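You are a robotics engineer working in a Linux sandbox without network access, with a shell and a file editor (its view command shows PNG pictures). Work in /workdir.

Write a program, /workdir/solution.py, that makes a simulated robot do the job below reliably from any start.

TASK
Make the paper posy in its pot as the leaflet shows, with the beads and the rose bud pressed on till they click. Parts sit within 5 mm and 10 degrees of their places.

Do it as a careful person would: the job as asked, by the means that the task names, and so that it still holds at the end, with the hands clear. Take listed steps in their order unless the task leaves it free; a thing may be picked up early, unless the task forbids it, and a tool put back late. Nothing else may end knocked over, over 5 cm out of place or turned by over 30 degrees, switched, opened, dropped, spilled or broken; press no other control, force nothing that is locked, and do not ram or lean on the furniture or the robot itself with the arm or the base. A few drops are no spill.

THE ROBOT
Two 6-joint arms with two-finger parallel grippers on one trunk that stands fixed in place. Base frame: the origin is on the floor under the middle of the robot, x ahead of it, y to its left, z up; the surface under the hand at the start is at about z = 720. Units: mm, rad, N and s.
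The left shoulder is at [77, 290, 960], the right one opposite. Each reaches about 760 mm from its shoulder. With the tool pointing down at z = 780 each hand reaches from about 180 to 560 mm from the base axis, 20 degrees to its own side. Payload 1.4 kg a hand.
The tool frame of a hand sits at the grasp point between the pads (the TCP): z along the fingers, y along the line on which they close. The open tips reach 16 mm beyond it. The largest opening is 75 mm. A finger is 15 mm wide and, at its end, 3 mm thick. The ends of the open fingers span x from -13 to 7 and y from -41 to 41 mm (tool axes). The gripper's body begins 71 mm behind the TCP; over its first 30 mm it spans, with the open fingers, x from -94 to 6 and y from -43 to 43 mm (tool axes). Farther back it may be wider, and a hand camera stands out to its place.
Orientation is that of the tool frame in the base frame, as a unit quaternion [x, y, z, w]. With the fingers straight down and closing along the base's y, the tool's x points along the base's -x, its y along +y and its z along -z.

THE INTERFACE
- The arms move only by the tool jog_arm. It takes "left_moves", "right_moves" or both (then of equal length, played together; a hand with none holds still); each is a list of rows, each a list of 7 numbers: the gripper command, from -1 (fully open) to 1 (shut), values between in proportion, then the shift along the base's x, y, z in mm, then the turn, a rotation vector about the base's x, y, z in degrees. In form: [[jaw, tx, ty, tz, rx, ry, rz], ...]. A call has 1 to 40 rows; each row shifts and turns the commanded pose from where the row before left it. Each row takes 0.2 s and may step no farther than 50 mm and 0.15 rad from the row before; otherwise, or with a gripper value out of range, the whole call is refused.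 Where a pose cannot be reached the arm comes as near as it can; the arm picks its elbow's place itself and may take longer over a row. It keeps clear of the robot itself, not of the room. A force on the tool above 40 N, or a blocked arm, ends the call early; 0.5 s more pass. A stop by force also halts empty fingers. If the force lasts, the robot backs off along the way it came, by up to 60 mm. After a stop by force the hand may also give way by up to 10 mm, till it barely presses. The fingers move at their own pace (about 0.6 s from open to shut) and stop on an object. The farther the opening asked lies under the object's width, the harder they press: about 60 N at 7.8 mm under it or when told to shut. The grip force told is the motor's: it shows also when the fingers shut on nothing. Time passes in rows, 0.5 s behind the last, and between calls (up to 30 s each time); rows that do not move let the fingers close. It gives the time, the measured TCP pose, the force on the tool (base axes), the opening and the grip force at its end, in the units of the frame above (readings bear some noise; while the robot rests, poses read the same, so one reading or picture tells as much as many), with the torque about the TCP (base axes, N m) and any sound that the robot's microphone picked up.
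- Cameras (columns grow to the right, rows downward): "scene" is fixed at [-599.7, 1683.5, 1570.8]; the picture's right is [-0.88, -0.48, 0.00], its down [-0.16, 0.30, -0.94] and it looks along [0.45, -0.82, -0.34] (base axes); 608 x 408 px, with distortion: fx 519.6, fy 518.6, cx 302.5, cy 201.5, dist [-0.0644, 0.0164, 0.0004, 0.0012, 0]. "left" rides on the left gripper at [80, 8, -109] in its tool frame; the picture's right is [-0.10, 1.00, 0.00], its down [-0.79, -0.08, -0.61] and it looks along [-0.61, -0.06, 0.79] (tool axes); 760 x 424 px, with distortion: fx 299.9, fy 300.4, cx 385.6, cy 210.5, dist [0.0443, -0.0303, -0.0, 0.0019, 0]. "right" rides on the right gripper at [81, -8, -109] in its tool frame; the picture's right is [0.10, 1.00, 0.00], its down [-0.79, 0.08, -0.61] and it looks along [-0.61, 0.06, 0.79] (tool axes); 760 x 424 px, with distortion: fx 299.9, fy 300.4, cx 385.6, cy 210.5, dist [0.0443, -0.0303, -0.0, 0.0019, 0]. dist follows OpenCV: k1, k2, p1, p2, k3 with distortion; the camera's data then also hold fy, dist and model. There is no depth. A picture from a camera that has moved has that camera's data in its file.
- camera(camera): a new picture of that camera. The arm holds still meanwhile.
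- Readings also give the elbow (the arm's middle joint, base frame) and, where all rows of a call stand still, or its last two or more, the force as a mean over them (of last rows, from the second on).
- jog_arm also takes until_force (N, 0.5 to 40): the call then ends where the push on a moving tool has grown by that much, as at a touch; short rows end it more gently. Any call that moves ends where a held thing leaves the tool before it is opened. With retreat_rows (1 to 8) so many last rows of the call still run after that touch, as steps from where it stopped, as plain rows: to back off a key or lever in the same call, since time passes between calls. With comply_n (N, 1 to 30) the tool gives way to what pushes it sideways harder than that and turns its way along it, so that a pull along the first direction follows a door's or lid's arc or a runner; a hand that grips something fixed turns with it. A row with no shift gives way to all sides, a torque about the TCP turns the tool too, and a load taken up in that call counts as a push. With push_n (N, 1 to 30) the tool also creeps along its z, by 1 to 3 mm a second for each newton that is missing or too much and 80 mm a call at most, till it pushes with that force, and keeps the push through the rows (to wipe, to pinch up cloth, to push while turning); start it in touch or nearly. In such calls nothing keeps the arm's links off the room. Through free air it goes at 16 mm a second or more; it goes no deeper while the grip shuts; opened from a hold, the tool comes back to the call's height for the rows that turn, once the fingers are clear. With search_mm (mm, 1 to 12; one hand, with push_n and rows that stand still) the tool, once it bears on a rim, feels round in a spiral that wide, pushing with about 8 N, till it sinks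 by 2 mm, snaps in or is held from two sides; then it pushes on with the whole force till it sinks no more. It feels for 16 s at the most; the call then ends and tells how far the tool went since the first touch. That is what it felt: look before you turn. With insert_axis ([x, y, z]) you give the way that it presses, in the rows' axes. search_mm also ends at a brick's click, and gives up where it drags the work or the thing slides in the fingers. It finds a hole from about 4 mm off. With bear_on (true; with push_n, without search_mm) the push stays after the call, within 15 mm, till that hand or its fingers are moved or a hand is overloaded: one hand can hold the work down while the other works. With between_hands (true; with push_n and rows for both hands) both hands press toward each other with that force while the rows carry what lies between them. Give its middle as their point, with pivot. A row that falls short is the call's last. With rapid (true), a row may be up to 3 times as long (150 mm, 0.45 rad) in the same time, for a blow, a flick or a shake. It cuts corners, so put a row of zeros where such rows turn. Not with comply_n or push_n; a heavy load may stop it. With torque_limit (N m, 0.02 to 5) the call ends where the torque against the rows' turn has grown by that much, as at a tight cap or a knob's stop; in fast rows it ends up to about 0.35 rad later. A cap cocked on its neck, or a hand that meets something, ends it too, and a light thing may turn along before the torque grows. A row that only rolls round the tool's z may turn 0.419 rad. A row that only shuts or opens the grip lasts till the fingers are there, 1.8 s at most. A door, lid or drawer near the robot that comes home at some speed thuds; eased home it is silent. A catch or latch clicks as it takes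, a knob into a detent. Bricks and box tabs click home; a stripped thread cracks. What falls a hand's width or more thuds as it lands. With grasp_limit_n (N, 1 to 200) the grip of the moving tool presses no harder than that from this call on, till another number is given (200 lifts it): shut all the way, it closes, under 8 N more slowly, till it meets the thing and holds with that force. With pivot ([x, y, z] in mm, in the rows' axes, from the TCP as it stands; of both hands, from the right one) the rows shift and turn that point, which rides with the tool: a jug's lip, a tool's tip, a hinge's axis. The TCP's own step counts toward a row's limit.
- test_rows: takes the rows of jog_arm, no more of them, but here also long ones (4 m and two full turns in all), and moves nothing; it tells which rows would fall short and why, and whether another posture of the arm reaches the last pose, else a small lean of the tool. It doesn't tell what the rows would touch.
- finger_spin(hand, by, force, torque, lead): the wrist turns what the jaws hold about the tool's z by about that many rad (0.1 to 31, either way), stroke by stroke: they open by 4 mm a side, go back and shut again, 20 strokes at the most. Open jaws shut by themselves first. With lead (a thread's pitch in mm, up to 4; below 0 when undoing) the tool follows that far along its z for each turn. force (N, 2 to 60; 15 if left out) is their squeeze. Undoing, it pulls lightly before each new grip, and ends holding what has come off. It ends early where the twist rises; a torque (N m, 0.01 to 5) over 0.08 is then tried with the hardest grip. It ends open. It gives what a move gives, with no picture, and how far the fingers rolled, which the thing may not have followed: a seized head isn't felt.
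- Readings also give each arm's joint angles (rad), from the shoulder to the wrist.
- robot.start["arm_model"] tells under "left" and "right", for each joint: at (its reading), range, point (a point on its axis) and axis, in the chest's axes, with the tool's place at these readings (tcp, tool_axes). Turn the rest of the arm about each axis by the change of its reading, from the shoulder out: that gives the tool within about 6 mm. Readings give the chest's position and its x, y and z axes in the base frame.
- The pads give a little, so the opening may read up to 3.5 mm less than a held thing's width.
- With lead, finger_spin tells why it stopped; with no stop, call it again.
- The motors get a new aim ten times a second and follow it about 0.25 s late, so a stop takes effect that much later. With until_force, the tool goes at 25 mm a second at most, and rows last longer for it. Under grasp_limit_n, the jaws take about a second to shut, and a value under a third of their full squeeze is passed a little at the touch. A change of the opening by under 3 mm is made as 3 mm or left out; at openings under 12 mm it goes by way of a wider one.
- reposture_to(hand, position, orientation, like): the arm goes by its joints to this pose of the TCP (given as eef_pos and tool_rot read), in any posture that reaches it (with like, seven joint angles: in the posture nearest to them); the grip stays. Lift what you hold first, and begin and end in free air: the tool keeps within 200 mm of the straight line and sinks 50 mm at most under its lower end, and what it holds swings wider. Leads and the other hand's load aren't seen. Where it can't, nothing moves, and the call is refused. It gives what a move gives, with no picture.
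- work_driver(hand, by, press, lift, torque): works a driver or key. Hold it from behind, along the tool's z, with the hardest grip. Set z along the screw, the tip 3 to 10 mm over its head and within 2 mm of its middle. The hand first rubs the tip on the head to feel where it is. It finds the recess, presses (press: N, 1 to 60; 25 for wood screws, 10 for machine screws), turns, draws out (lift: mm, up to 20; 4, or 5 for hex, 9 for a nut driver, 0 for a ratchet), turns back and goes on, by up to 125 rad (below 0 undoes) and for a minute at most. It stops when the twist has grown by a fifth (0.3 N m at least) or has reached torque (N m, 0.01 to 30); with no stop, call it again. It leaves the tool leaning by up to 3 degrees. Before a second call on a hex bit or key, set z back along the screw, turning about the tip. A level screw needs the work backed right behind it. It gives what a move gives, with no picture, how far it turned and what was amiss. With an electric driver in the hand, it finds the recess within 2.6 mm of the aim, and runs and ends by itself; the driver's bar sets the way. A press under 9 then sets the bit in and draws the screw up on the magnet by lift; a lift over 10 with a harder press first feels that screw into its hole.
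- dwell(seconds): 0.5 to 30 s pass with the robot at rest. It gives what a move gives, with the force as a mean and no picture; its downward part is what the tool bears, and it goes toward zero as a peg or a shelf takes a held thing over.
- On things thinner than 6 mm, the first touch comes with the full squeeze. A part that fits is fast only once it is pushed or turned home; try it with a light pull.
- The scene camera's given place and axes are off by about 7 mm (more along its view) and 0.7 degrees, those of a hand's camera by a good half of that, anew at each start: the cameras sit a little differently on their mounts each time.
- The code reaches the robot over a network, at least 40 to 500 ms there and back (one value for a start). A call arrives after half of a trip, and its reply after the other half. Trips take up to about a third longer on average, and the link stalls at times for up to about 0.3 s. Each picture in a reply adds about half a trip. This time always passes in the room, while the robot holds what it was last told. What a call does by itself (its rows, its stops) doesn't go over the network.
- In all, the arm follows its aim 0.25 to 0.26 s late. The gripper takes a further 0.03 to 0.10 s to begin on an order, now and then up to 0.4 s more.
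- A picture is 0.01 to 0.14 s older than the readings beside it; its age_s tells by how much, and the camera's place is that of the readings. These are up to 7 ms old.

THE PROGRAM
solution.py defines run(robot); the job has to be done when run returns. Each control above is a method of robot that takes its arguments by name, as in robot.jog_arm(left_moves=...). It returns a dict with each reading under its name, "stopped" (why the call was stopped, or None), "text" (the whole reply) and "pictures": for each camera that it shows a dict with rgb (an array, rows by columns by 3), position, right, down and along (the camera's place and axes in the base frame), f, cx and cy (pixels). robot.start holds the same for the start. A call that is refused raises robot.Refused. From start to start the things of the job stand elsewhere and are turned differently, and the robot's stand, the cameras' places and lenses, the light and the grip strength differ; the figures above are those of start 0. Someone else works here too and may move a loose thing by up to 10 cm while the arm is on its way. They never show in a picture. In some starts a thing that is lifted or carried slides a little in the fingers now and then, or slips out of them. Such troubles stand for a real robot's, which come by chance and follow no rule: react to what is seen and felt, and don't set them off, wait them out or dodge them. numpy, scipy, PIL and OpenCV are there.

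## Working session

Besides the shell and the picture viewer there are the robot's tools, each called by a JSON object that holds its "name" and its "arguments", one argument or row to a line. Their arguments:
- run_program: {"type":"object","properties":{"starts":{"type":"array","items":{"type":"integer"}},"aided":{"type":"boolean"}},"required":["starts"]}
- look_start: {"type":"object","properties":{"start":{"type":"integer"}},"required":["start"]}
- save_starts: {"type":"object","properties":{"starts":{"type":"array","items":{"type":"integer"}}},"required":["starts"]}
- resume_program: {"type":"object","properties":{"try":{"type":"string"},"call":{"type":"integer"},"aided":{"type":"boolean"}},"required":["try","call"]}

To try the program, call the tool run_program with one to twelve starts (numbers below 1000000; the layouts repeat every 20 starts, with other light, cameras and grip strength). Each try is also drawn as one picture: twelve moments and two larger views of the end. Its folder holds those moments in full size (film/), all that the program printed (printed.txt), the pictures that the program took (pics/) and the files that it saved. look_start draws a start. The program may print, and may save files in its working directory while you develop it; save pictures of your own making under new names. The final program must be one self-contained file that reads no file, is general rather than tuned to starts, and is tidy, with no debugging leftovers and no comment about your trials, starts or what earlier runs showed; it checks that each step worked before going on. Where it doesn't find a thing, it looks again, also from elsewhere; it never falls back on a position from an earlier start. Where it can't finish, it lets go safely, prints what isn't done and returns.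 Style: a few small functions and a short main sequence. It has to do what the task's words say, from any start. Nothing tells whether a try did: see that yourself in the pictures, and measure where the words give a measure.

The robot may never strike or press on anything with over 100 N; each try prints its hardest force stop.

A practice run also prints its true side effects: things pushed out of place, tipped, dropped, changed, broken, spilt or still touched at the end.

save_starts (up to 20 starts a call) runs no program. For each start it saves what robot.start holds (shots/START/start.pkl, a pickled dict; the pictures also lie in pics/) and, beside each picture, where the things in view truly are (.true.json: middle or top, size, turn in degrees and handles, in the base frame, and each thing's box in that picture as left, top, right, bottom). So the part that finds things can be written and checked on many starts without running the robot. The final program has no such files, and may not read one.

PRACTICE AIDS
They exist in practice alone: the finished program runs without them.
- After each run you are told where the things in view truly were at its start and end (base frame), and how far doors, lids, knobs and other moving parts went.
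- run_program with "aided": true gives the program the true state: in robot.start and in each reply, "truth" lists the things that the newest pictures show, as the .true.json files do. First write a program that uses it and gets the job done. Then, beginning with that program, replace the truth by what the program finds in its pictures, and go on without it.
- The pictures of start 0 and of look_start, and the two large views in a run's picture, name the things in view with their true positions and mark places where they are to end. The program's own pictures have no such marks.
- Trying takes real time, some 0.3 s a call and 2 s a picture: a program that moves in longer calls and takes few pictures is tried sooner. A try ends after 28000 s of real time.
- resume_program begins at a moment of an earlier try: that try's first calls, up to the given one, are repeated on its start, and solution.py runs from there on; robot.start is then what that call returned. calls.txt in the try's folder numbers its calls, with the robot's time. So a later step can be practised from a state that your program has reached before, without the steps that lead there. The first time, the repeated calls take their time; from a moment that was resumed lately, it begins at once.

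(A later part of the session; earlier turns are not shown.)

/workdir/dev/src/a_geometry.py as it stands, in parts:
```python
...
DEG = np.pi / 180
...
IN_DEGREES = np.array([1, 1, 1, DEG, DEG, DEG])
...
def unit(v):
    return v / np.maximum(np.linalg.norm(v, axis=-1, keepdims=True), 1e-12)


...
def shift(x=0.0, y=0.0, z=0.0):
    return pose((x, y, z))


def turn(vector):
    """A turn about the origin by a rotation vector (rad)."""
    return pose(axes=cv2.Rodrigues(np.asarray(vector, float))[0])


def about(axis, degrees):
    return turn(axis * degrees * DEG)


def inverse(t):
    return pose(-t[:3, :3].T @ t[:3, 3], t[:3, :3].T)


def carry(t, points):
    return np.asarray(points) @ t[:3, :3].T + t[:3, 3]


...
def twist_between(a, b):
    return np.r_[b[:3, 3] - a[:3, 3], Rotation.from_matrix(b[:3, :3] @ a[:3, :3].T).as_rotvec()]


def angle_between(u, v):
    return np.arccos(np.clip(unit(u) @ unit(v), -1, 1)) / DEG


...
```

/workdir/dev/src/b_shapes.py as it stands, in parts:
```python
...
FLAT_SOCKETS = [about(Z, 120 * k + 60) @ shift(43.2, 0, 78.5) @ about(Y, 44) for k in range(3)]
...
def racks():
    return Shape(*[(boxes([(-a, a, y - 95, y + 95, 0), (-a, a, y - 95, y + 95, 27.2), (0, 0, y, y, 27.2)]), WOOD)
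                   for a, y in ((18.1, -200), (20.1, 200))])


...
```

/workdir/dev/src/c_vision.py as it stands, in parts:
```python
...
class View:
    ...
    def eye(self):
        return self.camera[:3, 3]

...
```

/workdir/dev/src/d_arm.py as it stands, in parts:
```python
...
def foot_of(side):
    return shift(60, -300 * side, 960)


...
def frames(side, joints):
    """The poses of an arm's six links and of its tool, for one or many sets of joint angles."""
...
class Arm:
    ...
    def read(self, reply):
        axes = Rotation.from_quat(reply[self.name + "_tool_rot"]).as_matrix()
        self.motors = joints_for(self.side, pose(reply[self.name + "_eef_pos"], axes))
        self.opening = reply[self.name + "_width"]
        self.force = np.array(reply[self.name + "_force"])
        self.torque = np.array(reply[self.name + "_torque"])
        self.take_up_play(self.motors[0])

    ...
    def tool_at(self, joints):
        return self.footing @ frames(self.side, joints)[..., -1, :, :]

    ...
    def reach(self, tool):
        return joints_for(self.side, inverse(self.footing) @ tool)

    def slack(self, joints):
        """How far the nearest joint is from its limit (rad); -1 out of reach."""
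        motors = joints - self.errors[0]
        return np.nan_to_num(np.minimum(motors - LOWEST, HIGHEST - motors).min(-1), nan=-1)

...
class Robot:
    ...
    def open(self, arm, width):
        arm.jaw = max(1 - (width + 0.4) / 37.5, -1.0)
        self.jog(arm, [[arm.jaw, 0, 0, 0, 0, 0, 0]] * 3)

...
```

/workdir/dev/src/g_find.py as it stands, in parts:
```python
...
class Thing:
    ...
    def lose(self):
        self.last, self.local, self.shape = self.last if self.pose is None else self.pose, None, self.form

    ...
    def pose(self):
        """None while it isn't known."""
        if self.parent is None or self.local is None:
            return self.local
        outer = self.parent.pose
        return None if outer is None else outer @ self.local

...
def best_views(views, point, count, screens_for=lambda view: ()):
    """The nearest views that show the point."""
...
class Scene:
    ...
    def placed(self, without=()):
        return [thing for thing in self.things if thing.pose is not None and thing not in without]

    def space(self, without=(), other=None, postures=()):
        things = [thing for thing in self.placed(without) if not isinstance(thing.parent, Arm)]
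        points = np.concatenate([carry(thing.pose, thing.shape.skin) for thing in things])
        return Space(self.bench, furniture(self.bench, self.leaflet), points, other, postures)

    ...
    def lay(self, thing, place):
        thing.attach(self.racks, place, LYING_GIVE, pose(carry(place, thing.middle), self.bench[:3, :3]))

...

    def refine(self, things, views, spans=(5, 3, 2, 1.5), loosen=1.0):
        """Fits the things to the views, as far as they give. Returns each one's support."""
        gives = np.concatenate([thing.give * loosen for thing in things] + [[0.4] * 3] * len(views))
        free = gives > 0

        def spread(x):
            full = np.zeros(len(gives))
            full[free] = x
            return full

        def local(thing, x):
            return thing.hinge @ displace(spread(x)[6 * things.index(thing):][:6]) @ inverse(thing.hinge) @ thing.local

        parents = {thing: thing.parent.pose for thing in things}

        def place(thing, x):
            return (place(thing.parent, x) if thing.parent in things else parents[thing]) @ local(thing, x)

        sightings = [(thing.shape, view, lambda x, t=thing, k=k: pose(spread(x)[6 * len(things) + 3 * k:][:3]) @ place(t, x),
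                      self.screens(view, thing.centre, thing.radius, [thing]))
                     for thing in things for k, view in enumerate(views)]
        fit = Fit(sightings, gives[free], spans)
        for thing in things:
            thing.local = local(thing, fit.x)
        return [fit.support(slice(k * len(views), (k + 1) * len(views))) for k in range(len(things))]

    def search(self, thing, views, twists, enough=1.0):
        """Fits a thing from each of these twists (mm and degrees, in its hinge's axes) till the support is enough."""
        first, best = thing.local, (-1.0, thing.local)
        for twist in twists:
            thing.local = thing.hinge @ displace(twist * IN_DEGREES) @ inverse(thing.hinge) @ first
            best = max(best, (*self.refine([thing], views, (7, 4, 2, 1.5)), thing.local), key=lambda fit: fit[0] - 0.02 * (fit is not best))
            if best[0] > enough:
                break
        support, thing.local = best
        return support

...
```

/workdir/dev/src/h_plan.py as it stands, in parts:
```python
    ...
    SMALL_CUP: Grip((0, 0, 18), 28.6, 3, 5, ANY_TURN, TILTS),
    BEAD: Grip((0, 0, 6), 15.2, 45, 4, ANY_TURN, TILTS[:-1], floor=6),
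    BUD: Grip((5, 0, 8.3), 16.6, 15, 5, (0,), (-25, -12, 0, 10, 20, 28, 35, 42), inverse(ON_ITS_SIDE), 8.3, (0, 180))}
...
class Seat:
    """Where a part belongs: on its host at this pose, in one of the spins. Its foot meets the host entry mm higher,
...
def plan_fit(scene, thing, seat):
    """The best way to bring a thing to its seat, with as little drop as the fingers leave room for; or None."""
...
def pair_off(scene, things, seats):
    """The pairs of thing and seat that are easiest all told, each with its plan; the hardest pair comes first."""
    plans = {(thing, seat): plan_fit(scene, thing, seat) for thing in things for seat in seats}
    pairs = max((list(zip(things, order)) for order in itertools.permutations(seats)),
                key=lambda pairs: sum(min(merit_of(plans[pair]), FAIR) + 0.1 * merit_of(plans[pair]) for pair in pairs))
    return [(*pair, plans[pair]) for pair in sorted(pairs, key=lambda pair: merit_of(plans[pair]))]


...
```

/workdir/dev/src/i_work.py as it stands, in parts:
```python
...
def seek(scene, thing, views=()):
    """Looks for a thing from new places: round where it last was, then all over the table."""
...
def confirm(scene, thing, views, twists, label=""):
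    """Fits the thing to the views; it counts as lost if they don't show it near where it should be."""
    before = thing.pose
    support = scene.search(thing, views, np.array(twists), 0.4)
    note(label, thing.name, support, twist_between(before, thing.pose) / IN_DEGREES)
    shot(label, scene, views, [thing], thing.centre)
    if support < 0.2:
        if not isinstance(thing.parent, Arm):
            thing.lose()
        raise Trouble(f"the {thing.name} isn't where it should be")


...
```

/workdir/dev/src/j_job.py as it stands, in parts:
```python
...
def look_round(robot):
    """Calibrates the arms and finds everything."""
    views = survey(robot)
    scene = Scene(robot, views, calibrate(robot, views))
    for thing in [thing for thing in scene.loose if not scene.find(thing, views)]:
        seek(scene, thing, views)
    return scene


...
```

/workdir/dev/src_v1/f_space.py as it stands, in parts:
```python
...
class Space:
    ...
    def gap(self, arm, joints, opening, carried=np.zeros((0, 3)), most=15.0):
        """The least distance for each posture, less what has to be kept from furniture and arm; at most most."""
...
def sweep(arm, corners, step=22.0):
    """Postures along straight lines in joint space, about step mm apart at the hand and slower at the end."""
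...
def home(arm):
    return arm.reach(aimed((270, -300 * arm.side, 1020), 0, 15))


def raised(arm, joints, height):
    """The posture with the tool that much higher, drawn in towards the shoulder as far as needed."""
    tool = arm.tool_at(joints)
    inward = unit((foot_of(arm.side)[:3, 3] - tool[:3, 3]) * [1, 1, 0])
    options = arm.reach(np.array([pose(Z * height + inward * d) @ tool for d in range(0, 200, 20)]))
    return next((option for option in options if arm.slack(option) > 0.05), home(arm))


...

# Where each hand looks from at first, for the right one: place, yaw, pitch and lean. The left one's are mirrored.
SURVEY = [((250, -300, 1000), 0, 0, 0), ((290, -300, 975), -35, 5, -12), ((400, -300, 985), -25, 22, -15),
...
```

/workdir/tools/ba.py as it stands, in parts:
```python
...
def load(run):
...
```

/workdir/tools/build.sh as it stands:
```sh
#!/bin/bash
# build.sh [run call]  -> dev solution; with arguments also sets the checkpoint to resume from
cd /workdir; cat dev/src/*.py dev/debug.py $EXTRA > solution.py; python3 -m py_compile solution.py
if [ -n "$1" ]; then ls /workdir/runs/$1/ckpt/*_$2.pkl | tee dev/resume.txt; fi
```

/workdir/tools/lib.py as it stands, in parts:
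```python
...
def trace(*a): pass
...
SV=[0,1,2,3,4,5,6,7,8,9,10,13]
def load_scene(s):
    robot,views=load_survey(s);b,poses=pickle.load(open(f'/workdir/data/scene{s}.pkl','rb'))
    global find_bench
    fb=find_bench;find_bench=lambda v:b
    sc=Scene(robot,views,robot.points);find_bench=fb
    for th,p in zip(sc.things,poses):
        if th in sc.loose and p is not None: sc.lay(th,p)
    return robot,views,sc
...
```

```bash
cd /workdir; cut -c1-200 runs/015_start0/log.txt; echo; tail -32 runs/015_start1/log.txt | cut -c1-200
```

```text
  99 calibrated 546 2345 0.22 [0.03 0.02 0.02 0.02 0.02 0.02]
  99 bench [ 486.93 -118.73  711.47] [-0.29  0.76  0.39] 0.35
  99 pot [515. -73.] 0.48
  99 large cup [361. -83.] 0.69
  99 middle cup [340. 138.] 0.62
  99 small cup [ 521. -182.] 0.73
  99 bud [ 439. -411.] 0.84
  99 calyx [609. 184.] 0.62
  99 star flower [ 356. -329.] 0.53
  99 star flower [ 476. -461.] 0.51
  99 star flower [ 327. -480.] 0.45
  99 bead [ 332. -173.] 0.85
  99 bead [ 379. -195.] 0.81
  99 bead [435. -77.] 0.84
  99   pot place [371.53 -59.52]
  99     rehearse leaf 11.55 right
  99     rehearse leaf 14.79 right
  99     rehearse leaf 17.05 right
  99     rehearse stem 16.6 right
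  99     rehearse stem 17.34 left
  99     rehearse stem 18.56 left
  99     rehearse star flower 17.61 right
  99     rehearse star flower 18.72 right
  99     rehearse star flower 18.72 left
  99     rehearse bead 16.16 right
  99     rehearse bead 16.52 right
  99     rehearse bead 16.55 left
 119 ##### checkpoint call 49 real 109 cpu 20
 119 ===== move large cup right 18.56 [ 402.9  -259.31]
 127 seen large cup 0.67 [-1.13 -0.49  0.5  -0.   -0.   -0.02]
[1] 130 close large cup 0.58 [ 0.07  0.06  0.19 -0.01 -0.   -0.53]
[2] 135 gripped 0.68 47.1 [-1.38 -1.09 -0.98]
 138 lifted 47.1
 138 lifted large cup 0.47 [ 0.06  0.68 -1.44  1.02 -0.6   0.02]
[3] 142 carried large cup 0.49 [ 0.23  0.67 -0.73  0.93 -0.44  0.04]
[4] 156 set down large cup 0.68 [ 1.87 -0.89  0.24  0.01  0.    0.46]
[5] 156 ===== move bead right 15.04 [ 394.27 -459.37]
 165 seen bead 0.5 [-0.51 -0.78 -0.08  0.01  0.    0.62]
[6] 169 close bead 0.58 [ 0.49 -0.4  -0.04  0.    0.    0.1 ]
[7] 180 gripped 2.06 13.0 [0.07 0.55 0.7 ]
 183 lifted 13.0
 183 lifted bead 0.39 [ 0.72 -0.75  4.97  1.05  0.83 -0.05]
[8] 195 carried bead 0.4 [ 0.    0.02 -0.18 -0.1   0.3  -0.01]
[9] 207 set down bead 0.71 [1.41 0.14 0.1  0.   0.   0.35]
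[10] 207 ===== move pot right 17.26 [371.53 -59.52]
 220 seen pot 0.53 [-1.46 -0.45  0.48 -0.   -0.   -0.09]
[11] 226 close pot 0.5 [ 0.05 -0.69  0.2  -0.   -0.   -0.08]
[12] 234 gripped 0.51 10.8 [-0.16  0.14 -0.66]
 236 lifted 10.8
 236 lifted pot 0.49 [ 0.35  0.86  0.3   0.38 -0.18  0.01]
[13] 241 carried pot 0.49 [-0.07  0.24  0.02  0.12  0.04  0.01]
[14] 254 set down pot 0.5 [-0.78  1.24  0.87 -0.01 -0.   -0.53]
[15] 255 ##### checkpoint call 119 real 249 cpu 27
 255 ===== fit leaf right 11.55 tilt 45.0 drop 1.0
 258 TROUBLE there is no clear way for the right arm
 265 ===== fit leaf right 11.55 tilt 45.0 drop 1.0
 266 TROUBLE there is no clear way for the right arm
 273 ===== fit leaf right 11.55 tilt 45.0 drop 1.0
 274 TROUBLE there is no clear way for the right arm
 281 ===== fit leaf right 11.55 tilt 45.0 drop 1.0
 283 TROUBLE there is no clear way for the right arm
 289 ===== fit leaf right 11.55 tilt 45.0 drop 1.0
 291 TROUBLE there is no clear way for the right arm
 298 ===== fit leaf right 11.55 tilt 45.0 drop 1.0
 299 TROUBLE there is no clear way for the right arm
 306 ===== fit leaf right 11.55 tilt 45.0 drop 1.0
 307 TROUBLE there is no clear way for the right arm
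 314 ===== fit leaf right 11.55 tilt 45.0 drop 1.0
 316 TROUBLE there is no clear way for the right arm
 322 ===== fit leaf right 11.55 tilt 45.0 drop 1.0
 323 TROUBLE there is no clear way for the right arm
 329 Traceback (most recent call last):
  File "solution.py", line 1996, in run
    make_posy(scene)
    ~~~~~~~~~^^^^^^^
  File "solution.py", line 1917, in make_posy
    do_step(scene, things, seats)
    ~~~~~~~^^^^^^^^^^^^^^^^^^^^^^
  File "solution.py", line 1894, in do_step
    persist(scene, [thing], functools.partial(seat_part, scene, thing, seat))
    ~~~~~~~^^^^^^^^^^^^^^^^^^^^^^^^^^^^^^^^^^^^^^^^^^^^^^^^^^^^^^^^^^^^^^^^^^
  File "solution.py", line 1840, in persist
    raise Trouble(f"the {things[0].name} isn't done after {TRIES} tries")
<run_path>.Trouble: the leaf isn't done after 9 tries

 329 real time 304.24 cpu 35.14 MB 342

 234 TROUBLE there is no clear way for the right arm
 240 ===== fit leaf right 11.96 tilt 45.0 drop 1.0
 241 TROUBLE there is no clear way for the right arm
 247 ===== fit leaf right 11.96 tilt 45.0 drop 1.0
 248 TROUBLE there is no clear way for the right arm
 255 ===== fit leaf right 11.96 tilt 45.0 drop 1.0
 256 TROUBLE there is no clear way for the right arm
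 261 ===== fit leaf right 11.96 tilt 45.0 drop 1.0
 262 TROUBLE there is no clear way for the right arm
 267 ===== fit leaf right 11.96 tilt 45.0 drop 1.0
 269 TROUBLE there is no clear way for the right arm
 273 ===== fit leaf right 11.96 tilt 45.0 drop 1.0
 275 TROUBLE there is no clear way for the right arm
 279 ===== fit leaf right 11.96 tilt 45.0 drop 1.0
 281 TROUBLE there is no clear way for the right arm
 286 ===== fit leaf right 11.96 tilt 45.0 drop 1.0
 287 TROUBLE there is no clear way for the right arm
 292 Traceback (most recent call last):
  File "solution.py", line 1996, in run
    make_posy(scene)
    ~~~~~~~~~^^^^^^^
  File "solution.py", line 1917, in make_posy
    do_step(scene, things, seats)
    ~~~~~~~^^^^^^^^^^^^^^^^^^^^^^
  File "solution.py", line 1894, in do_step
    persist(scene, [thing], functools.partial(seat_part, scene, thing, seat))
    ~~~~~~~^^^^^^^^^^^^^^^^^^^^^^^^^^^^^^^^^^^^^^^^^^^^^^^^^^^^^^^^^^^^^^^^^^
  File "solution.py", line 1840, in persist
    raise Trouble(f"the {things[0].name} isn't done after {TRIES} tries")
<run_path>.Trouble: the leaf isn't done after 9 tries

 292 real time 278.66 cpu 36.19 MB 357
```

```bash
cd /workdir && export OMP_NUM_THREADS=1 OPENBLAS_NUM_THREADS=1; sed -n 26,50p runs/015_start1/log.txt | cut -c1-150; python3 tools/show.py 015_start0 2,3,4,6,7,8,9,10 36 380 1 4; cp view/a.png view/b.png;  python3 tools/show.py 015_start1 2,3,4,5,6,7,8,9 36 380 1 4
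```

```text
  89     rehearse bead 16.15 right
  89     rehearse bead 16.54 left
 111 ##### checkpoint call 49 real 106 cpu 23
 111 ===== move calyx right 17.33 [ 384.97 -382.58]
 118 seen calyx 0.6 [ 0.28  0.63  0.12 -0.   -0.   -0.12]
[1] 120 close calyx 0.57 [-0.25  0.1  -0.13 -0.   -0.   -0.02]
[2] 129 gripped 0.85 50.5 [0.86 1.62 1.79]
 131 lifted 50.5
 131 lifted calyx 0.7 [ 0.56  1.02 -1.62  0.49 -0.56 -0.74]
[3] 139 carried calyx 0.71 [ 0.21 -0.43 -0.61 -0.41  0.03 -0.08]
[4] 147 set down calyx 0.56 [-0.27  1.41 -0.06  0.01  0.    0.31]
[5] 147 ===== move bead right 15.46 [ 415.82 -333.11]
 159 seen bead 0.7 [-0.35 -0.44  0.06  0.01  0.    0.61]
[6] 161 close bead 0.72 [ 0.18 -0.45  0.09 -0.   -0.   -0.01]
[7] 168 gripped 0.53 13.3 [ 0.17 -0.08  0.08]
 170 lifted 13.3
 170 lifted bead 0.41 [-0.05  0.19  0.35 -0.31  0.18  0.03]
[8] 181 carried bead 0.5 [ 0.12  0.09  0.3   0.5  -0.17 -0.01]
[9] 189 set down bead 0.72 [ 0.64  0.76 -0.01 -0.   -0.   -0.09]
[10] 189 ===== move pot right 17.67 [370.35 -72.28]
 202 seen pot 0.52 [ 0.09 -0.02 -0.01  0.    0.    0.11]
[11] 206 close pot 0.48 [-0.04 -0.14  0.06 -0.   -0.   -0.03]
[12] 211 gripped 0.24 10.6 [ 0.77  0.09 -0.81]
 214 lifted 10.6
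 214 lifted pot 0.46 [-0.34  0.13  0.24  0.63  0.25  0.14]
```

View /workdir/view/b.png

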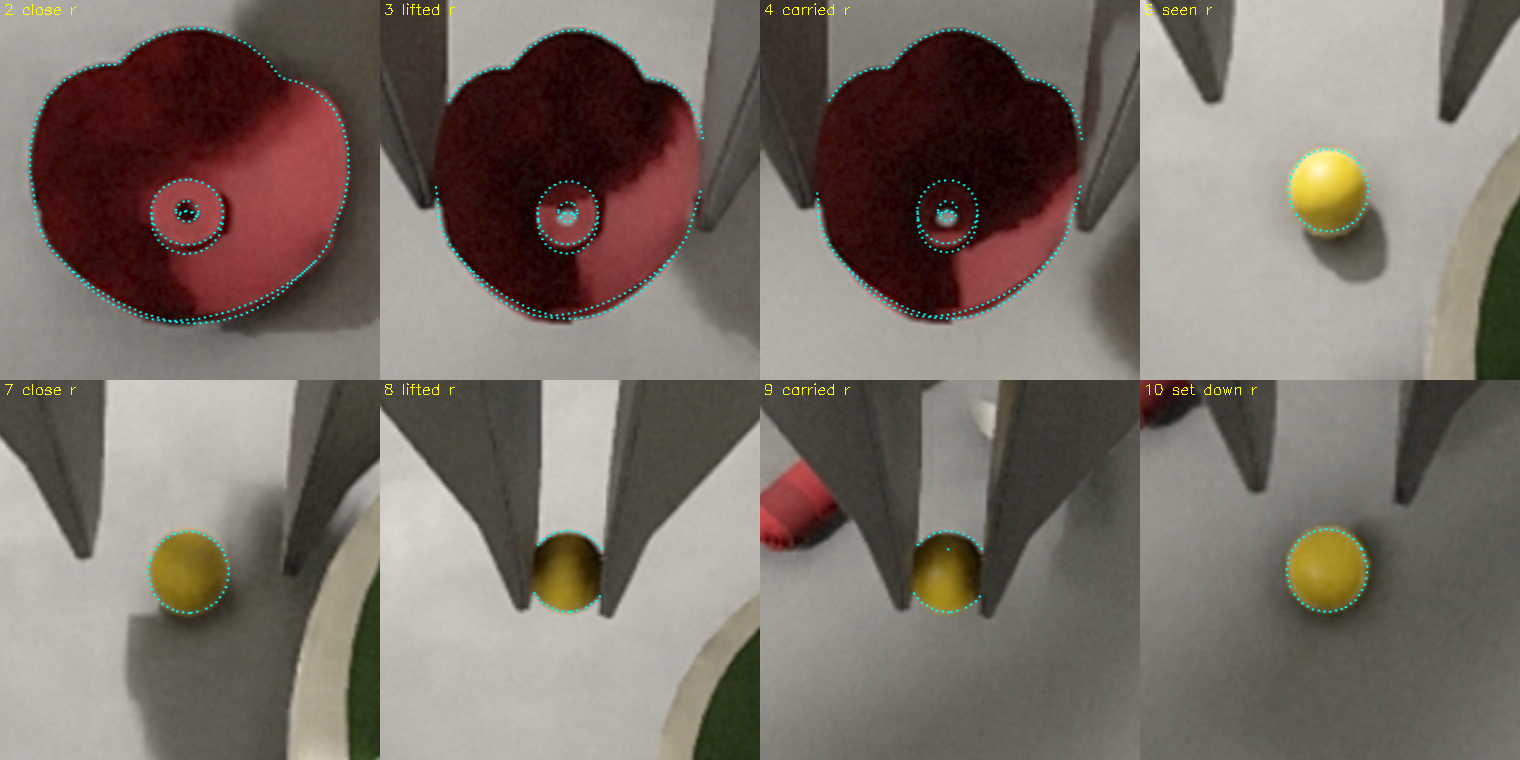

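View /workdir/view/a.png

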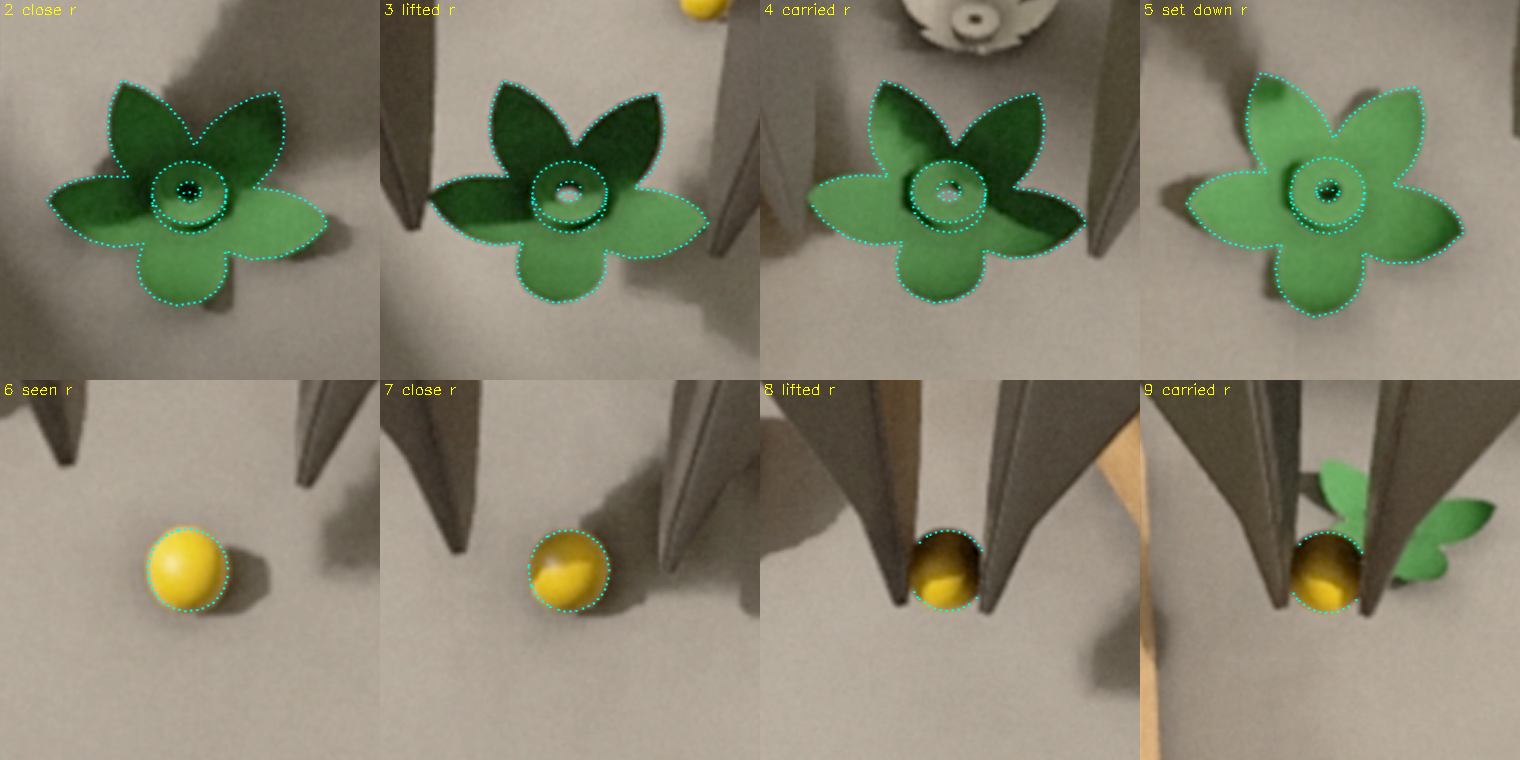

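```bash
cd /workdir && cat > tools/sub.py <<'E'
def sub(f,a,b,n=1):
    f='/workdir/dev/src/'+f if '/' not in f else f
    s=open(f).read();assert a in s,(f,a);open(f,'w').write(s.replace(a,b) if n==0 else s.replace(a,b,n))
def between(f,a,b,new):
    f='/workdir/dev/src/'+f if '/' not in f else f
    s=open(f).read();i=s.index(a);j=s.index(b,i) if b else len(s);open(f,'w').write(s[:i]+new+s[j:])
E
python3 - <<'E'
exec(open('/workdir/tools/sub.py').read())
between('f_space.py','def raised(','# Where each hand looks','''def detours(arm, joints):
    """The posture itself and postures round it, the nearest first: lifted, drawn back along the tool, bent anyhow."""
    tool = arm.tool_at(joints)
    inward = unit((foot_of(arm.side) - tool)[:3, 3] * [1, 1, 0])
    steps = [up * Z + near * inward - back * tool[:3, 2]
             for up, near, back in itertools.product((0, 50, 120, 220), (0, 60, 140), (0, 60))]
    options = arm.reach(np.array([pose(step) @ tool for step in sorted(steps, key=np.linalg.norm)]))
    bends = np.random.default_rng(0).normal(size=(60, 6)) * np.linspace(0.1, 0.6, 60)[:, None]
    options = np.r_[options[1:], joints + bends + np.linspace(0, 0.6, 60)[:, None] * (home(arm) - joints)]
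    return [joints, *options[arm.slack(options) > 0.05]]


def route(space, arm, goal):
    """A clear path of postures to the goal, or None."""
    ends, hand = np.array([arm.joints, goal]), (arm.opening, arm.carried)
    gaps = space.gap(arm, ends, *hand)

    def clear(a, b):
        fine = sweep(arm, [a, b], 9.0)
        away = np.linalg.norm(arm.tool_at(fine)[:, None, :3, 3] - arm.tool_at(ends)[:, :3, 3], axis=2)
        needed = np.minimum((gaps - 1.5 + 0.1 * away).min(1), 14)
        return all((space.gap(arm, fine[k::4], *hand) >= needed[k::4]).all() for k in range(min(len(fine), 4)))

    firsts, lasts = ([*itertools.islice((way for way in detours(arm, end) if way is end or clear(end, way)), 5)] for end in ends)
    for middle in ([], [home(arm)]):
        for i, j in sorted(itertools.product(range(len(firsts)), range(len(lasts))), key=sum):
            corners = [firsts[i], *middle, lasts[j]]
            if all(clear(a, b) for a, b in zip(corners, corners[1:])):
                return sweep(arm, [*ends[:1][:i], *corners, *ends[1:][:j]])
    return None


''')
sub('f_space.py','''    firsts, lasts = (''','''    if clear(*ends):
        return sweep(arm, ends)
    firsts, lasts = (''')
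sub('g_find.py',"key=lambda fit: fit[0] - 0.02 * (fit is not best))","key=lambda fit: fit[0] - 0.05 * (fit is not best))")
sub('i_work.py',"np.array(twists), 0.4)","twists, 0.33)")
sub('g_find.py','''    def refine(self, things''','''    def level(self, views):
        """Sets the height and the tilt of the bench by the parts that lie on it."""
        things = [thing for thing in self.placed() if thing in self.loose]
        for thing in things:
            thing.give = np.array([3, 3, 3, 0, 0, 6]) * IN_DEGREES
            self.refine([thing], best_views(views, thing.centre, 8), (3, 2, 1.5))
        feet = np.array([(thing.local @ inverse(thing.rest))[:3, 3] for thing in things] + [(0, -200, 0), (0, 200, 0)])
        terms, weight = np.c_[np.ones(len(feet)), feet[:, :2]], np.ones(len(feet))
        for _ in range(5):
            plane = np.linalg.lstsq(terms * weight[:, None], feet[:, 2] * weight, rcond=None)[0]
            weight = 1 / np.hypot(1, (terms @ plane - feet[:, 2]) / 0.7)
        note("level", plane[0], plane[1:] / DEG, terms @ plane - feet[:, 2])
        self.bench = self.racks.local = self.bench @ shift(z=plane[0]) @ turn([plane[2], -plane[1], 0])
        for thing, foot in zip(things, feet):
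            self.lay(thing, self.bench @ shift(z=-foot[2]) @ thing.local)

    def refine(self, things''')
sub('j_job.py','''        seek(scene, thing, views)
    return scene''','''        seek(scene, thing, views)
    scene.level(views)
    return scene''')
E
cat >> tools/lib.py <<'E'
def load_ckpt(run,call):
    class Loader(pickle.Unpickler):
        def persistent_load(self,key): return None if key=='link' else globals()[key]
    sc,_=Loader(open(glob.glob(f'/workdir/runs/{run}/ckpt/*_{call}.pkl')[0],'rb')).load();return sc
E
cat > /tmp/p7.py <<'E'
exec(open('/workdir/tools/lib.py').read())
sc=load_ckpt('015_start0',119);th,seat,p=pair_off(sc,*sc.steps[0])[0];arm=p.arm;arm.opening=20
g=arm.reach(pose(Z*42)@th.pose@p.hold);print(g,arm.slack(g),sc.space(other=sc.robot.left).gap(arm,np.array([arm.joints,g]),20))
t=time.time();r=route(sc.space(other=sc.robot.left),arm,g);print(None if r is None else len(r),time.time()-t)
n=note
for s in SV:
    note=lambda *a:0;robot,views,sc=load_scene(s);note=n;print(s,twist_between(np.eye(4),sc.bench)[3:5]/DEG,end=' ');sc.level(views)
E
export OMP_NUM_THREADS=1 OPENBLAS_NUM_THREADS=1; python3 /tmp/p7.py
```

```text
[0.31 0.92 1.14 1.38 2.31 1.99] 0.07024623411516107 [15.    8.74]
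33 0.15662527084350586
0 [-0.24  0.5 ] level -0.69 [-0.38  0.16] [-0.1  -0.14  0.05  0.    0.11  0.12  0.02  0.2  -0.13 -0.03  0.39  0.03 -1.25 -0.13]
1 [-0.25  1.21] level -0.4 [-0.35  0.08] [ 0.23  0.22  0.03  0.07  0.89 -0.44 -0.12 -0.04  0.25 -0.26  0.12 -0.03 -0.69 -0.11]
2 [-0.17  0.18] level -1.34 [-0.44  0.18] [-0.35 -0.03  1.08 -0.27  0.2  -0.18 -0.    0.09  0.36  0.09  0.12  0.24 -1.97 -0.71]
3 [-0.16  0.21] level -0.7 [-0.44  0.09] [ 0.14  0.52  0.2  -0.09 -0.08 -0.2  -0.09  0.3   0.    0.05  0.1  -1.02 -0.37]
4 [-0.19  0.7 ] level -0.86 [-0.42  0.08] [ 0.19 -0.22  0.3   0.14  1.3   0.48 -0.03 -0.29  0.16 -0.04 -0.41  0.16 -1.13 -0.59]
5 [0.11 0.65] level -0.77 [-0.57  0.11] [-0.32  0.05  0.34 -0.02 -0.57 -0.01  0.2   0.52  0.49 -0.03 -0.1   0.23 -1.15 -0.4 ]
6 [-0.24  0.66] level -0.57 [-0.33  0.12] [-0.34 -0.2   0.25 -0.22 -0.16 -0.2   0.32  0.23  0.19  0.17  0.12  0.48 -1.   -0.14]
7 [0.07 0.34] level -0.39 [-0.16  0.05] [ 0.13  0.28 -0.06 -0.01 -0.05 -0.64  0.13  0.04  0.03  0.02  0.28  0.2  -0.58 -0.2 ]
8 [-0.09  0.02] level -0.78 [-0.46  0.07] [ 0.07  0.38  0.38 -0.02  0.45 -0.15  0.07 -0.41 -0.12  0.31 -0.06 -1.04 -0.52]
9 [-0.09  0.74] level -0.82 [-0.5   0.13] [-0.06 -0.02  0.25 -0.16  1.45 -0.01  0.16  0.15  0.03 -0.07  0.1  -0.03 -1.28 -0.36]
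10 [-0.39 -0.12] level -0.88 [-0.26  0.16] [ 0.05 -0.12  0.02  0.12 -0.21 -0.32  0.32  0.42  0.26  0.4  -0.55  0.18 -1.44 -0.32]
13 [-0.23  0.55] level -0.58 [-0.25  0.13] [-0.23 -0.14  0.08  0.24  0.01 -0.08  0.14  0.11  0.08  0.29 -0.25  0.22 -1.04 -0.11]
```

```bash
cd /workdir && sed -i 's/BEAD: Grip((0, 0, 6), 15.2, 45, 4, ANY_TURN, TILTS\[:-1\], floor=6)/BEAD: Grip((0, 0, 6), 15.2, 45, 3.2, ANY_TURN, TILTS[:-1], floor=5.5)/' dev/src/h_plan.py && grep -n "BEAD: Grip" dev/src/h_plan.py && tools/build.sh 015_start0 119
```

```text
30:    BEAD: Grip((0, 0, 6), 15.2, 45, 3.2, ANY_TURN, TILTS[:-1], floor=5.5),
/workdir/runs/015_start0/ckpt/255.80_119.pkl
```

{"name": "resume_program", "arguments": {
  "try": "015_start0",
  "call": 119
}}

```text
start 0: the program ran to its end; ended at 367 s after 55 calls; force stops 0; side effects: py leaf0 is still touched; picture: runs/016_start0/film.png
truly, at the start (base frame, mm): posy pot middle [518.0, -77.0, 763.0], turned 86.0 degrees; paper leaf middle [489.0, -257.0, 782.0], turned 0.0 degrees; paper leaf middle [489.0, -323.0, 782.0], turned 0.0 degrees; paper leaf middle [489.0, -389.0, 782.0], turned 0.0 degrees; short stem middle [490.0, 152.0, 770.0], turned -90.0 degrees; star flower middle [358.0, -331.0, 728.0], turned 110.0 degrees; short stem middle [490.0, 102.0, 770.0], turned -90.0 degrees; star flower middle [328.0, -483.0, 728.0], turned 117.0 degrees; short stem middle [490.0, 52.0, 770.0], turned -90.0 degrees; star flower middle [477.0, -464.0, 728.0], turned 164.0 degrees; long stem middle [490.0, 2.0, 791.0], turned -90.0 degrees; rose calyx middle [613.0, 180.0, 725.0], turned 120.0 degrees; large petal cup middle [365.0, -86.0, 733.0], turned -58.0 degrees; middle petal cup middle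 [346.0, 134.0, 733.0], turned -97.0 degrees; small petal cup middle [524.0, -186.0, 732.0], turned 71.0 degrees; yellow bead middle [382.0, -198.0, 727.0], turned 45.0 degrees
truly, at the end (base frame, mm): posy pot middle [447.0, -127.0, 763.0], turned 67.0 degrees; paper leaf middle [263.0, -304.0, 1006.0], turned 89.0 degrees; paper leaf middle [489.0, -323.0, 782.0], turned 0.0 degrees; paper leaf middle [489.0, -389.0, 782.0], turned 0.0 degrees; short stem middle [490.0, 152.0, 770.0], turned -90.0 degrees; star flower middle [358.0, -331.0, 728.0], turned 110.0 degrees; short stem middle [490.0, 102.0, 770.0], turned -90.0 degrees; star flower middle [328.0, -483.0, 728.0], turned 117.0 degrees; short stem middle [490.0, 52.0, 770.0], turned -90.0 degrees; star flower middle [477.0, -464.0, 728.0], turned 164.0 degrees; long stem middle [490.0, 2.0, 791.0], turned -90.0 degrees; rose calyx middle [613.0, 180.0, 725.0], turned 120.0 degrees; large petal cup middle [408.0, -263.0, 733.0], turned -48.0 degrees; middle petal cup middle [346.0, 134.0, 733.0], turned -97.0 degrees; small petal cup middle [524.0, -186.0, 732.0], turned 71.0 degrees; yellow bead middle [382.0, -198.0, 727.0], turned 45.0 degrees
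```

```bash
cd /workdir; cut -c1-200 runs/016_start0/log.txt
```

```text
   0 resumed /workdir/runs/015_start0/ckpt/255.80_119.pkl 255.8 [ 0.32  0.71 -1.56  1.46  1.97  0.06]
   0 resumed /workdir/runs/015_start0/ckpt/255.80_119.pkl 255.8 [ 0.42  0.74 -0.51 -0.25  1.83 -1.84]
 256 ##### checkpoint call 120 real 195 cpu 0
 257 ##### checkpoint call 121 real 196 cpu 0
 257 ===== fit leaf right 11.55 tilt 45.0 drop 1.0
 268 seen leaf 0.91 [-1.71  0.    0.04 -0.07 -0.15 -0.09]
[1] 272 close leaf 0.51 [ 0.43  0.28  0.18 -0.07 -1.52 -2.41]
[2] 283 gripped 3.27 1.6 [ 0.63 -0.35 -2.84]
 287 lifted 1.6
 296 watch pot 0.02 [ 2.38 -1.81  0.04 -0.01 -0.   -0.45]
[3] 296 TROUBLE the pot isn't where it should be
 323 pot [ 444. -124.] 0.46
[4] 323 TROUBLE there is no way to fit the leaf
 330 TROUBLE there is no way to fit the leaf
 336 TROUBLE there is no way to fit the leaf
 342 TROUBLE there is no way to fit the leaf
 347 TROUBLE there is no way to fit the leaf
 352 TROUBLE there is no way to fit the leaf
 357 TROUBLE there is no way to fit the leaf
 361 TROUBLE there is no way to fit the leaf
 366 Traceback (most recent call last):
  File "solution.py", line 2023, in run
    make_posy(scene)
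    ~~~~~~~~~^^^^^^^
  File "solution.py", line 1944, in make_posy
    do_step(scene, things, seats)
    ~~~~~~~^^^^^^^^^^^^^^^^^^^^^^
  File "solution.py", line 1920, in do_step
    persist(scene, [thing], functools.partial(seat_part, scene, thing, seat))
    ~~~~~~~^^^^^^^^^^^^^^^^^^^^^^^^^^^^^^^^^^^^^^^^^^^^^^^^^^^^^^^^^^^^^^^^^^
  File "solution.py", line 1866, in persist
    raise Trouble(f"the {things[0].name} isn't done after {TRIES} tries")
<run_path>.Trouble: the leaf isn't done after 9 tries

 366 real time 336.76 cpu 5.89 MB 192
```

```bash
cd /workdir && export OMP_NUM_THREADS=1 OPENBLAS_NUM_THREADS=1; cat > tools/tr.py <<'E'
# tr.py run t0 t1
exec(open('/workdir/tools/lib.py').read())
for r in pickle.load(open(f'/workdir/runs/{sys.argv[1]}/trace.pkl','rb')):
    if float(sys.argv[2])<r['t']<float(sys.argv[3]):
        side=1 if r['arm']=='right' else -1;a,b=frames(side,np.array([r['goal'],r['joints']]))[:,-1]
        I=lambda v:np.round(v*1000).astype(int)
        print('%.1f'%r['t'],r['arm'][0],'mm',twist_between(a,b)[:3].round(1),'err',I(r['joints']-r['goal']),'o-m',I(r['order']-r['motors']),'F',r['force'].round(0),'w',r['opening'],'q',r['motors'])
E
python3 tools/tr.py 016_start0 260 290; python3 tools/show.py 016_start0 1,2,3 70 480 1 4
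```

```text
268.3 r mm [ 2.5 -0.1  1.7] err [ -2  12 -29  20  -1   9] o-m [  5  -7  24 -24   4  -5] F [-3. -1.  1.] w 20.8 q [0.3  0.92 1.11 1.42 2.31 1.98]
271.1 r mm [ 1.4 -0.5  2.6] err [ -3   6 -23  21  -3   2] o-m [  5  -2  28 -25   6  -6] F [ 0. -1.  1.] w 20.8 q [0.3  0.94 1.18 1.33 2.3  1.98]
272.4 r mm [0.4 0.  1. ] err [  1   9 -18  18   2   4] o-m [  2 -14  27 -26   1  -8] F [ 1. -0. -0.] w 20.8 q [0.31 0.94 1.18 1.32 2.31 1.98]
274.4 r mm [ 1.3 -0.7  2.8] err [ -2   1 -13  13   2   0] o-m [  5   2  22 -21  -5   3] F [ 1. -0.  1.] w 20.8 q [0.31 0.96 1.21 1.29 2.3  2.04]
275.6 r mm [-0.6  0.1 -1. ] err [2 2 2 0 2 3] o-m [  3  -8  16 -16  -6  -1] F [ 1.  1. -0.] w 20.8 q [0.31 0.96 1.22 1.28 2.3  2.04]
276.7 r mm [2.6 1.9 2.6] err [  1   1 -16   8  -3  -1] o-m [ -2  -8  25 -22  -2  -4] F [ 7.  3. -1.] w 20.8 q [0.3  0.96 1.2  1.29 2.3  2.04]
277.9 r mm [-1.7 -1.4 -1.5] err [-1 -2 12 -7  3 -2] o-m [ -1  -6  17 -15   1   2] F [ 2.  2. -0.] w 20.8 q [0.3  0.95 1.23 1.27 2.31 2.03]
279.1 r mm [-0.4 -0.8 -0.9] err [ 0  4 -2  3  3  5] o-m [  3  -2  19 -17  -6  -2] F [-0. -1.  1.] w 20.8 q [0.31 0.96 1.22 1.29 2.31 2.04]
280.2 r mm [-1.3 -0.2 -2.9] err [ 0  5  3 -3 -2 -1] o-m [  4 -13  24 -19  -2  -4] F [3. 1. 0.] w 20.8 q [0.31 0.96 1.22 1.28 2.3  2.04]
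286.3 r mm [ 0.3  2.6 -3.3] err [  0   2   4 -13 -16  -4] o-m [  6 -13  12   1  14   0] F [ 0. -1. -0.] w 1.6 q [0.3  0.9  1.18 1.36 2.29 2.  ]
287.5 r mm [-0.3 -1.6  1.7] err [ 0 -1 -1  7 10  6] o-m [  3 -12  14 -10   5  -1] F [ 4.  2. -1.] w 1.6 q [0.31 0.89 1.17 1.39 2.32 2.01]
```

View /workdir/view/a.png

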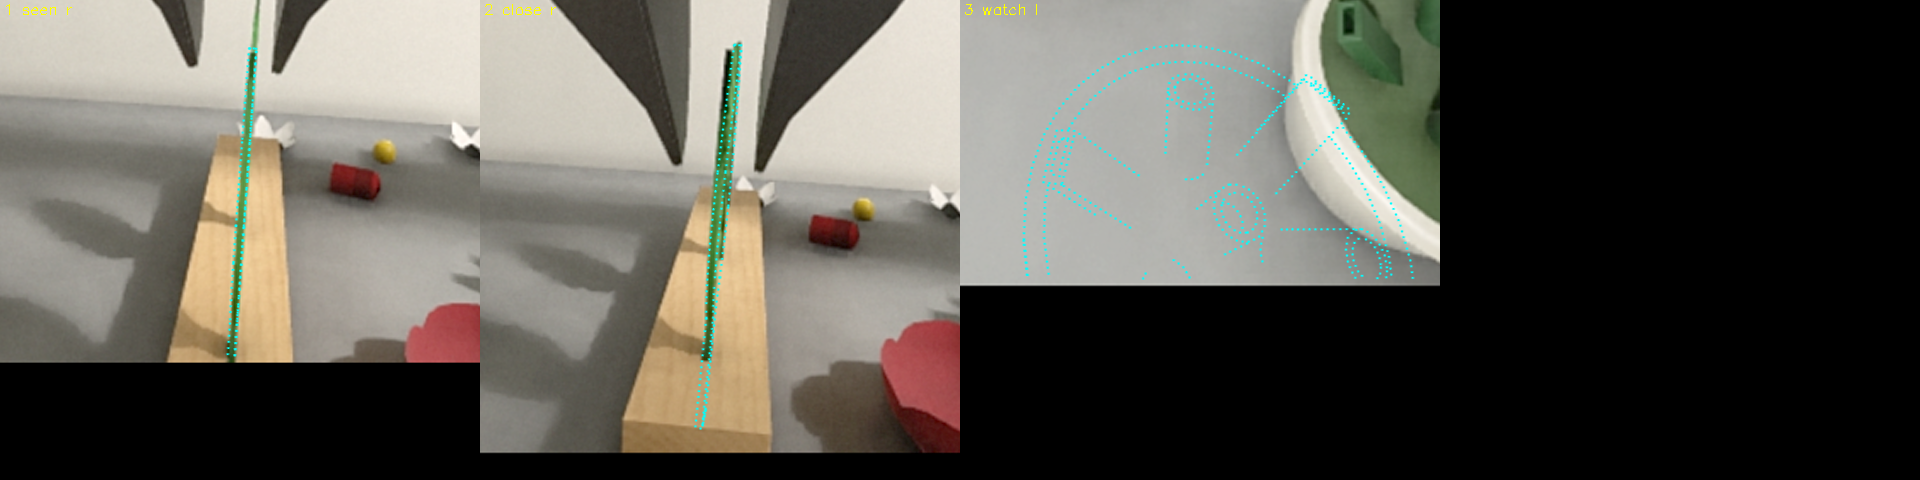

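```bash
cd /workdir && export OMP_NUM_THREADS=1 OPENBLAS_NUM_THREADS=1; cat > /tmp/p8.py <<'E'
exec(open('/workdir/tools/lib.py').read())
note=lambda *a:0
for s,spots in ((0,[(371,-60),(400,-110)]),(5,[(389,-100),(430,-130)])):
  robot,views,sc=load_scene(s)
  for t in sc.loose: t.lose()
  for sp in spots:
    b=carry(inverse(sc.bench),[*sp,715]);rad=np.degrees(np.arctan2(sp[1]+300,sp[0]-60));print(s,sp)
    for k,l in enumerate(sc.leaves):
        out=[]
        for rel in range(0,360,30):
            sc.lay(sc.pot,sc.bench@shift(b[0],b[1],0)@about(Z,rad+rel-60))
            p=plan_fit(sc,l,Seat(sc.pot,FLAT_SOCKETS[0]@shift(z=-22),22,spins=(0,180)))
            out.append(f'{rel}:'+('--' if p is None else f'{p.arm.name[0]}{p.merit:.0f}/{angle_between(p.hold[:3,2],-Z):.0f}'))
        print('  ',k,' '.join(out))
E
python3 /tmp/p8.py
```

```text
0 (371, -60)
   0 0:l10/65 30:l10/65 60:r12/45 90:r17/20 120:r19/0 150:r19/0 180:r17/12 210:r19/0 240:r19/0 270:r17/20 300:r12/45 330:--
   1 0:-- 30:-- 60:r15/45 90:r17/20 120:r19/0 150:r19/0 180:r17/12 210:r19/0 240:r19/0 270:r17/20 300:r15/45 330:--
   2 0:-- 30:-- 60:-- 90:r17/20 120:r19/0 150:r19/0 180:r17/12 210:r19/0 240:r19/0 270:r17/20 300:-- 330:--
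0 (400, -110)
   0 0:-- 30:l10/65 60:r12/45 90:r17/20 120:r19/0 150:r19/0 180:r17/12 210:r19/0 240:r19/0 270:r17/20 300:r12/45 330:--
   1 0:-- 30:-- 60:r15/45 90:r17/20 120:r19/0 150:r19/0 180:r17/12 210:r19/0 240:r19/0 270:r17/20 300:r15/45 330:--
   2 0:-- 30:-- 60:-- 90:r17/20 120:r19/0 150:r19/0 180:r17/12 210:r19/0 240:r19/0 270:r17/20 300:-- 330:--
5 (389, -100)
   0 0:-- 30:-- 60:r13/45 90:r17/20 120:r19/0 150:r19/0 180:r17/12 210:r19/0 240:r19/0 270:r17/20 300:r13/45 330:--
   1 0:-- 30:-- 60:r15/45 90:r17/20 120:r19/0 150:r19/0 180:r17/12 210:r19/0 240:r19/0 270:r17/20 300:r15/45 330:--
   2 0:-- 30:-- 60:-- 90:r17/20 120:r19/0 150:r19/0 180:r17/12 210:r19/0 240:r19/0 270:r17/20 300:-- 330:--
5 (430, -130)
   0 0:-- 30:-- 60:r13/45 90:r17/20 120:r19/0 150:r19/0 180:r18/12 210:r19/0 240:r19/0 270:r17/20 300:r13/45 330:--
   1 0:-- 30:-- 60:r15/45 90:r17/20 120:r19/0 150:r19/0 180:r18/12 210:r19/0 240:r19/0 270:r17/20 300:r15/45 330:--
   2 0:-- 30:-- 60:-- 90:r17/20 120:r19/0 150:r19/0 180:r18/12 210:r19/0 240:r19/0 270:r17/20 300:-- 330:--
```

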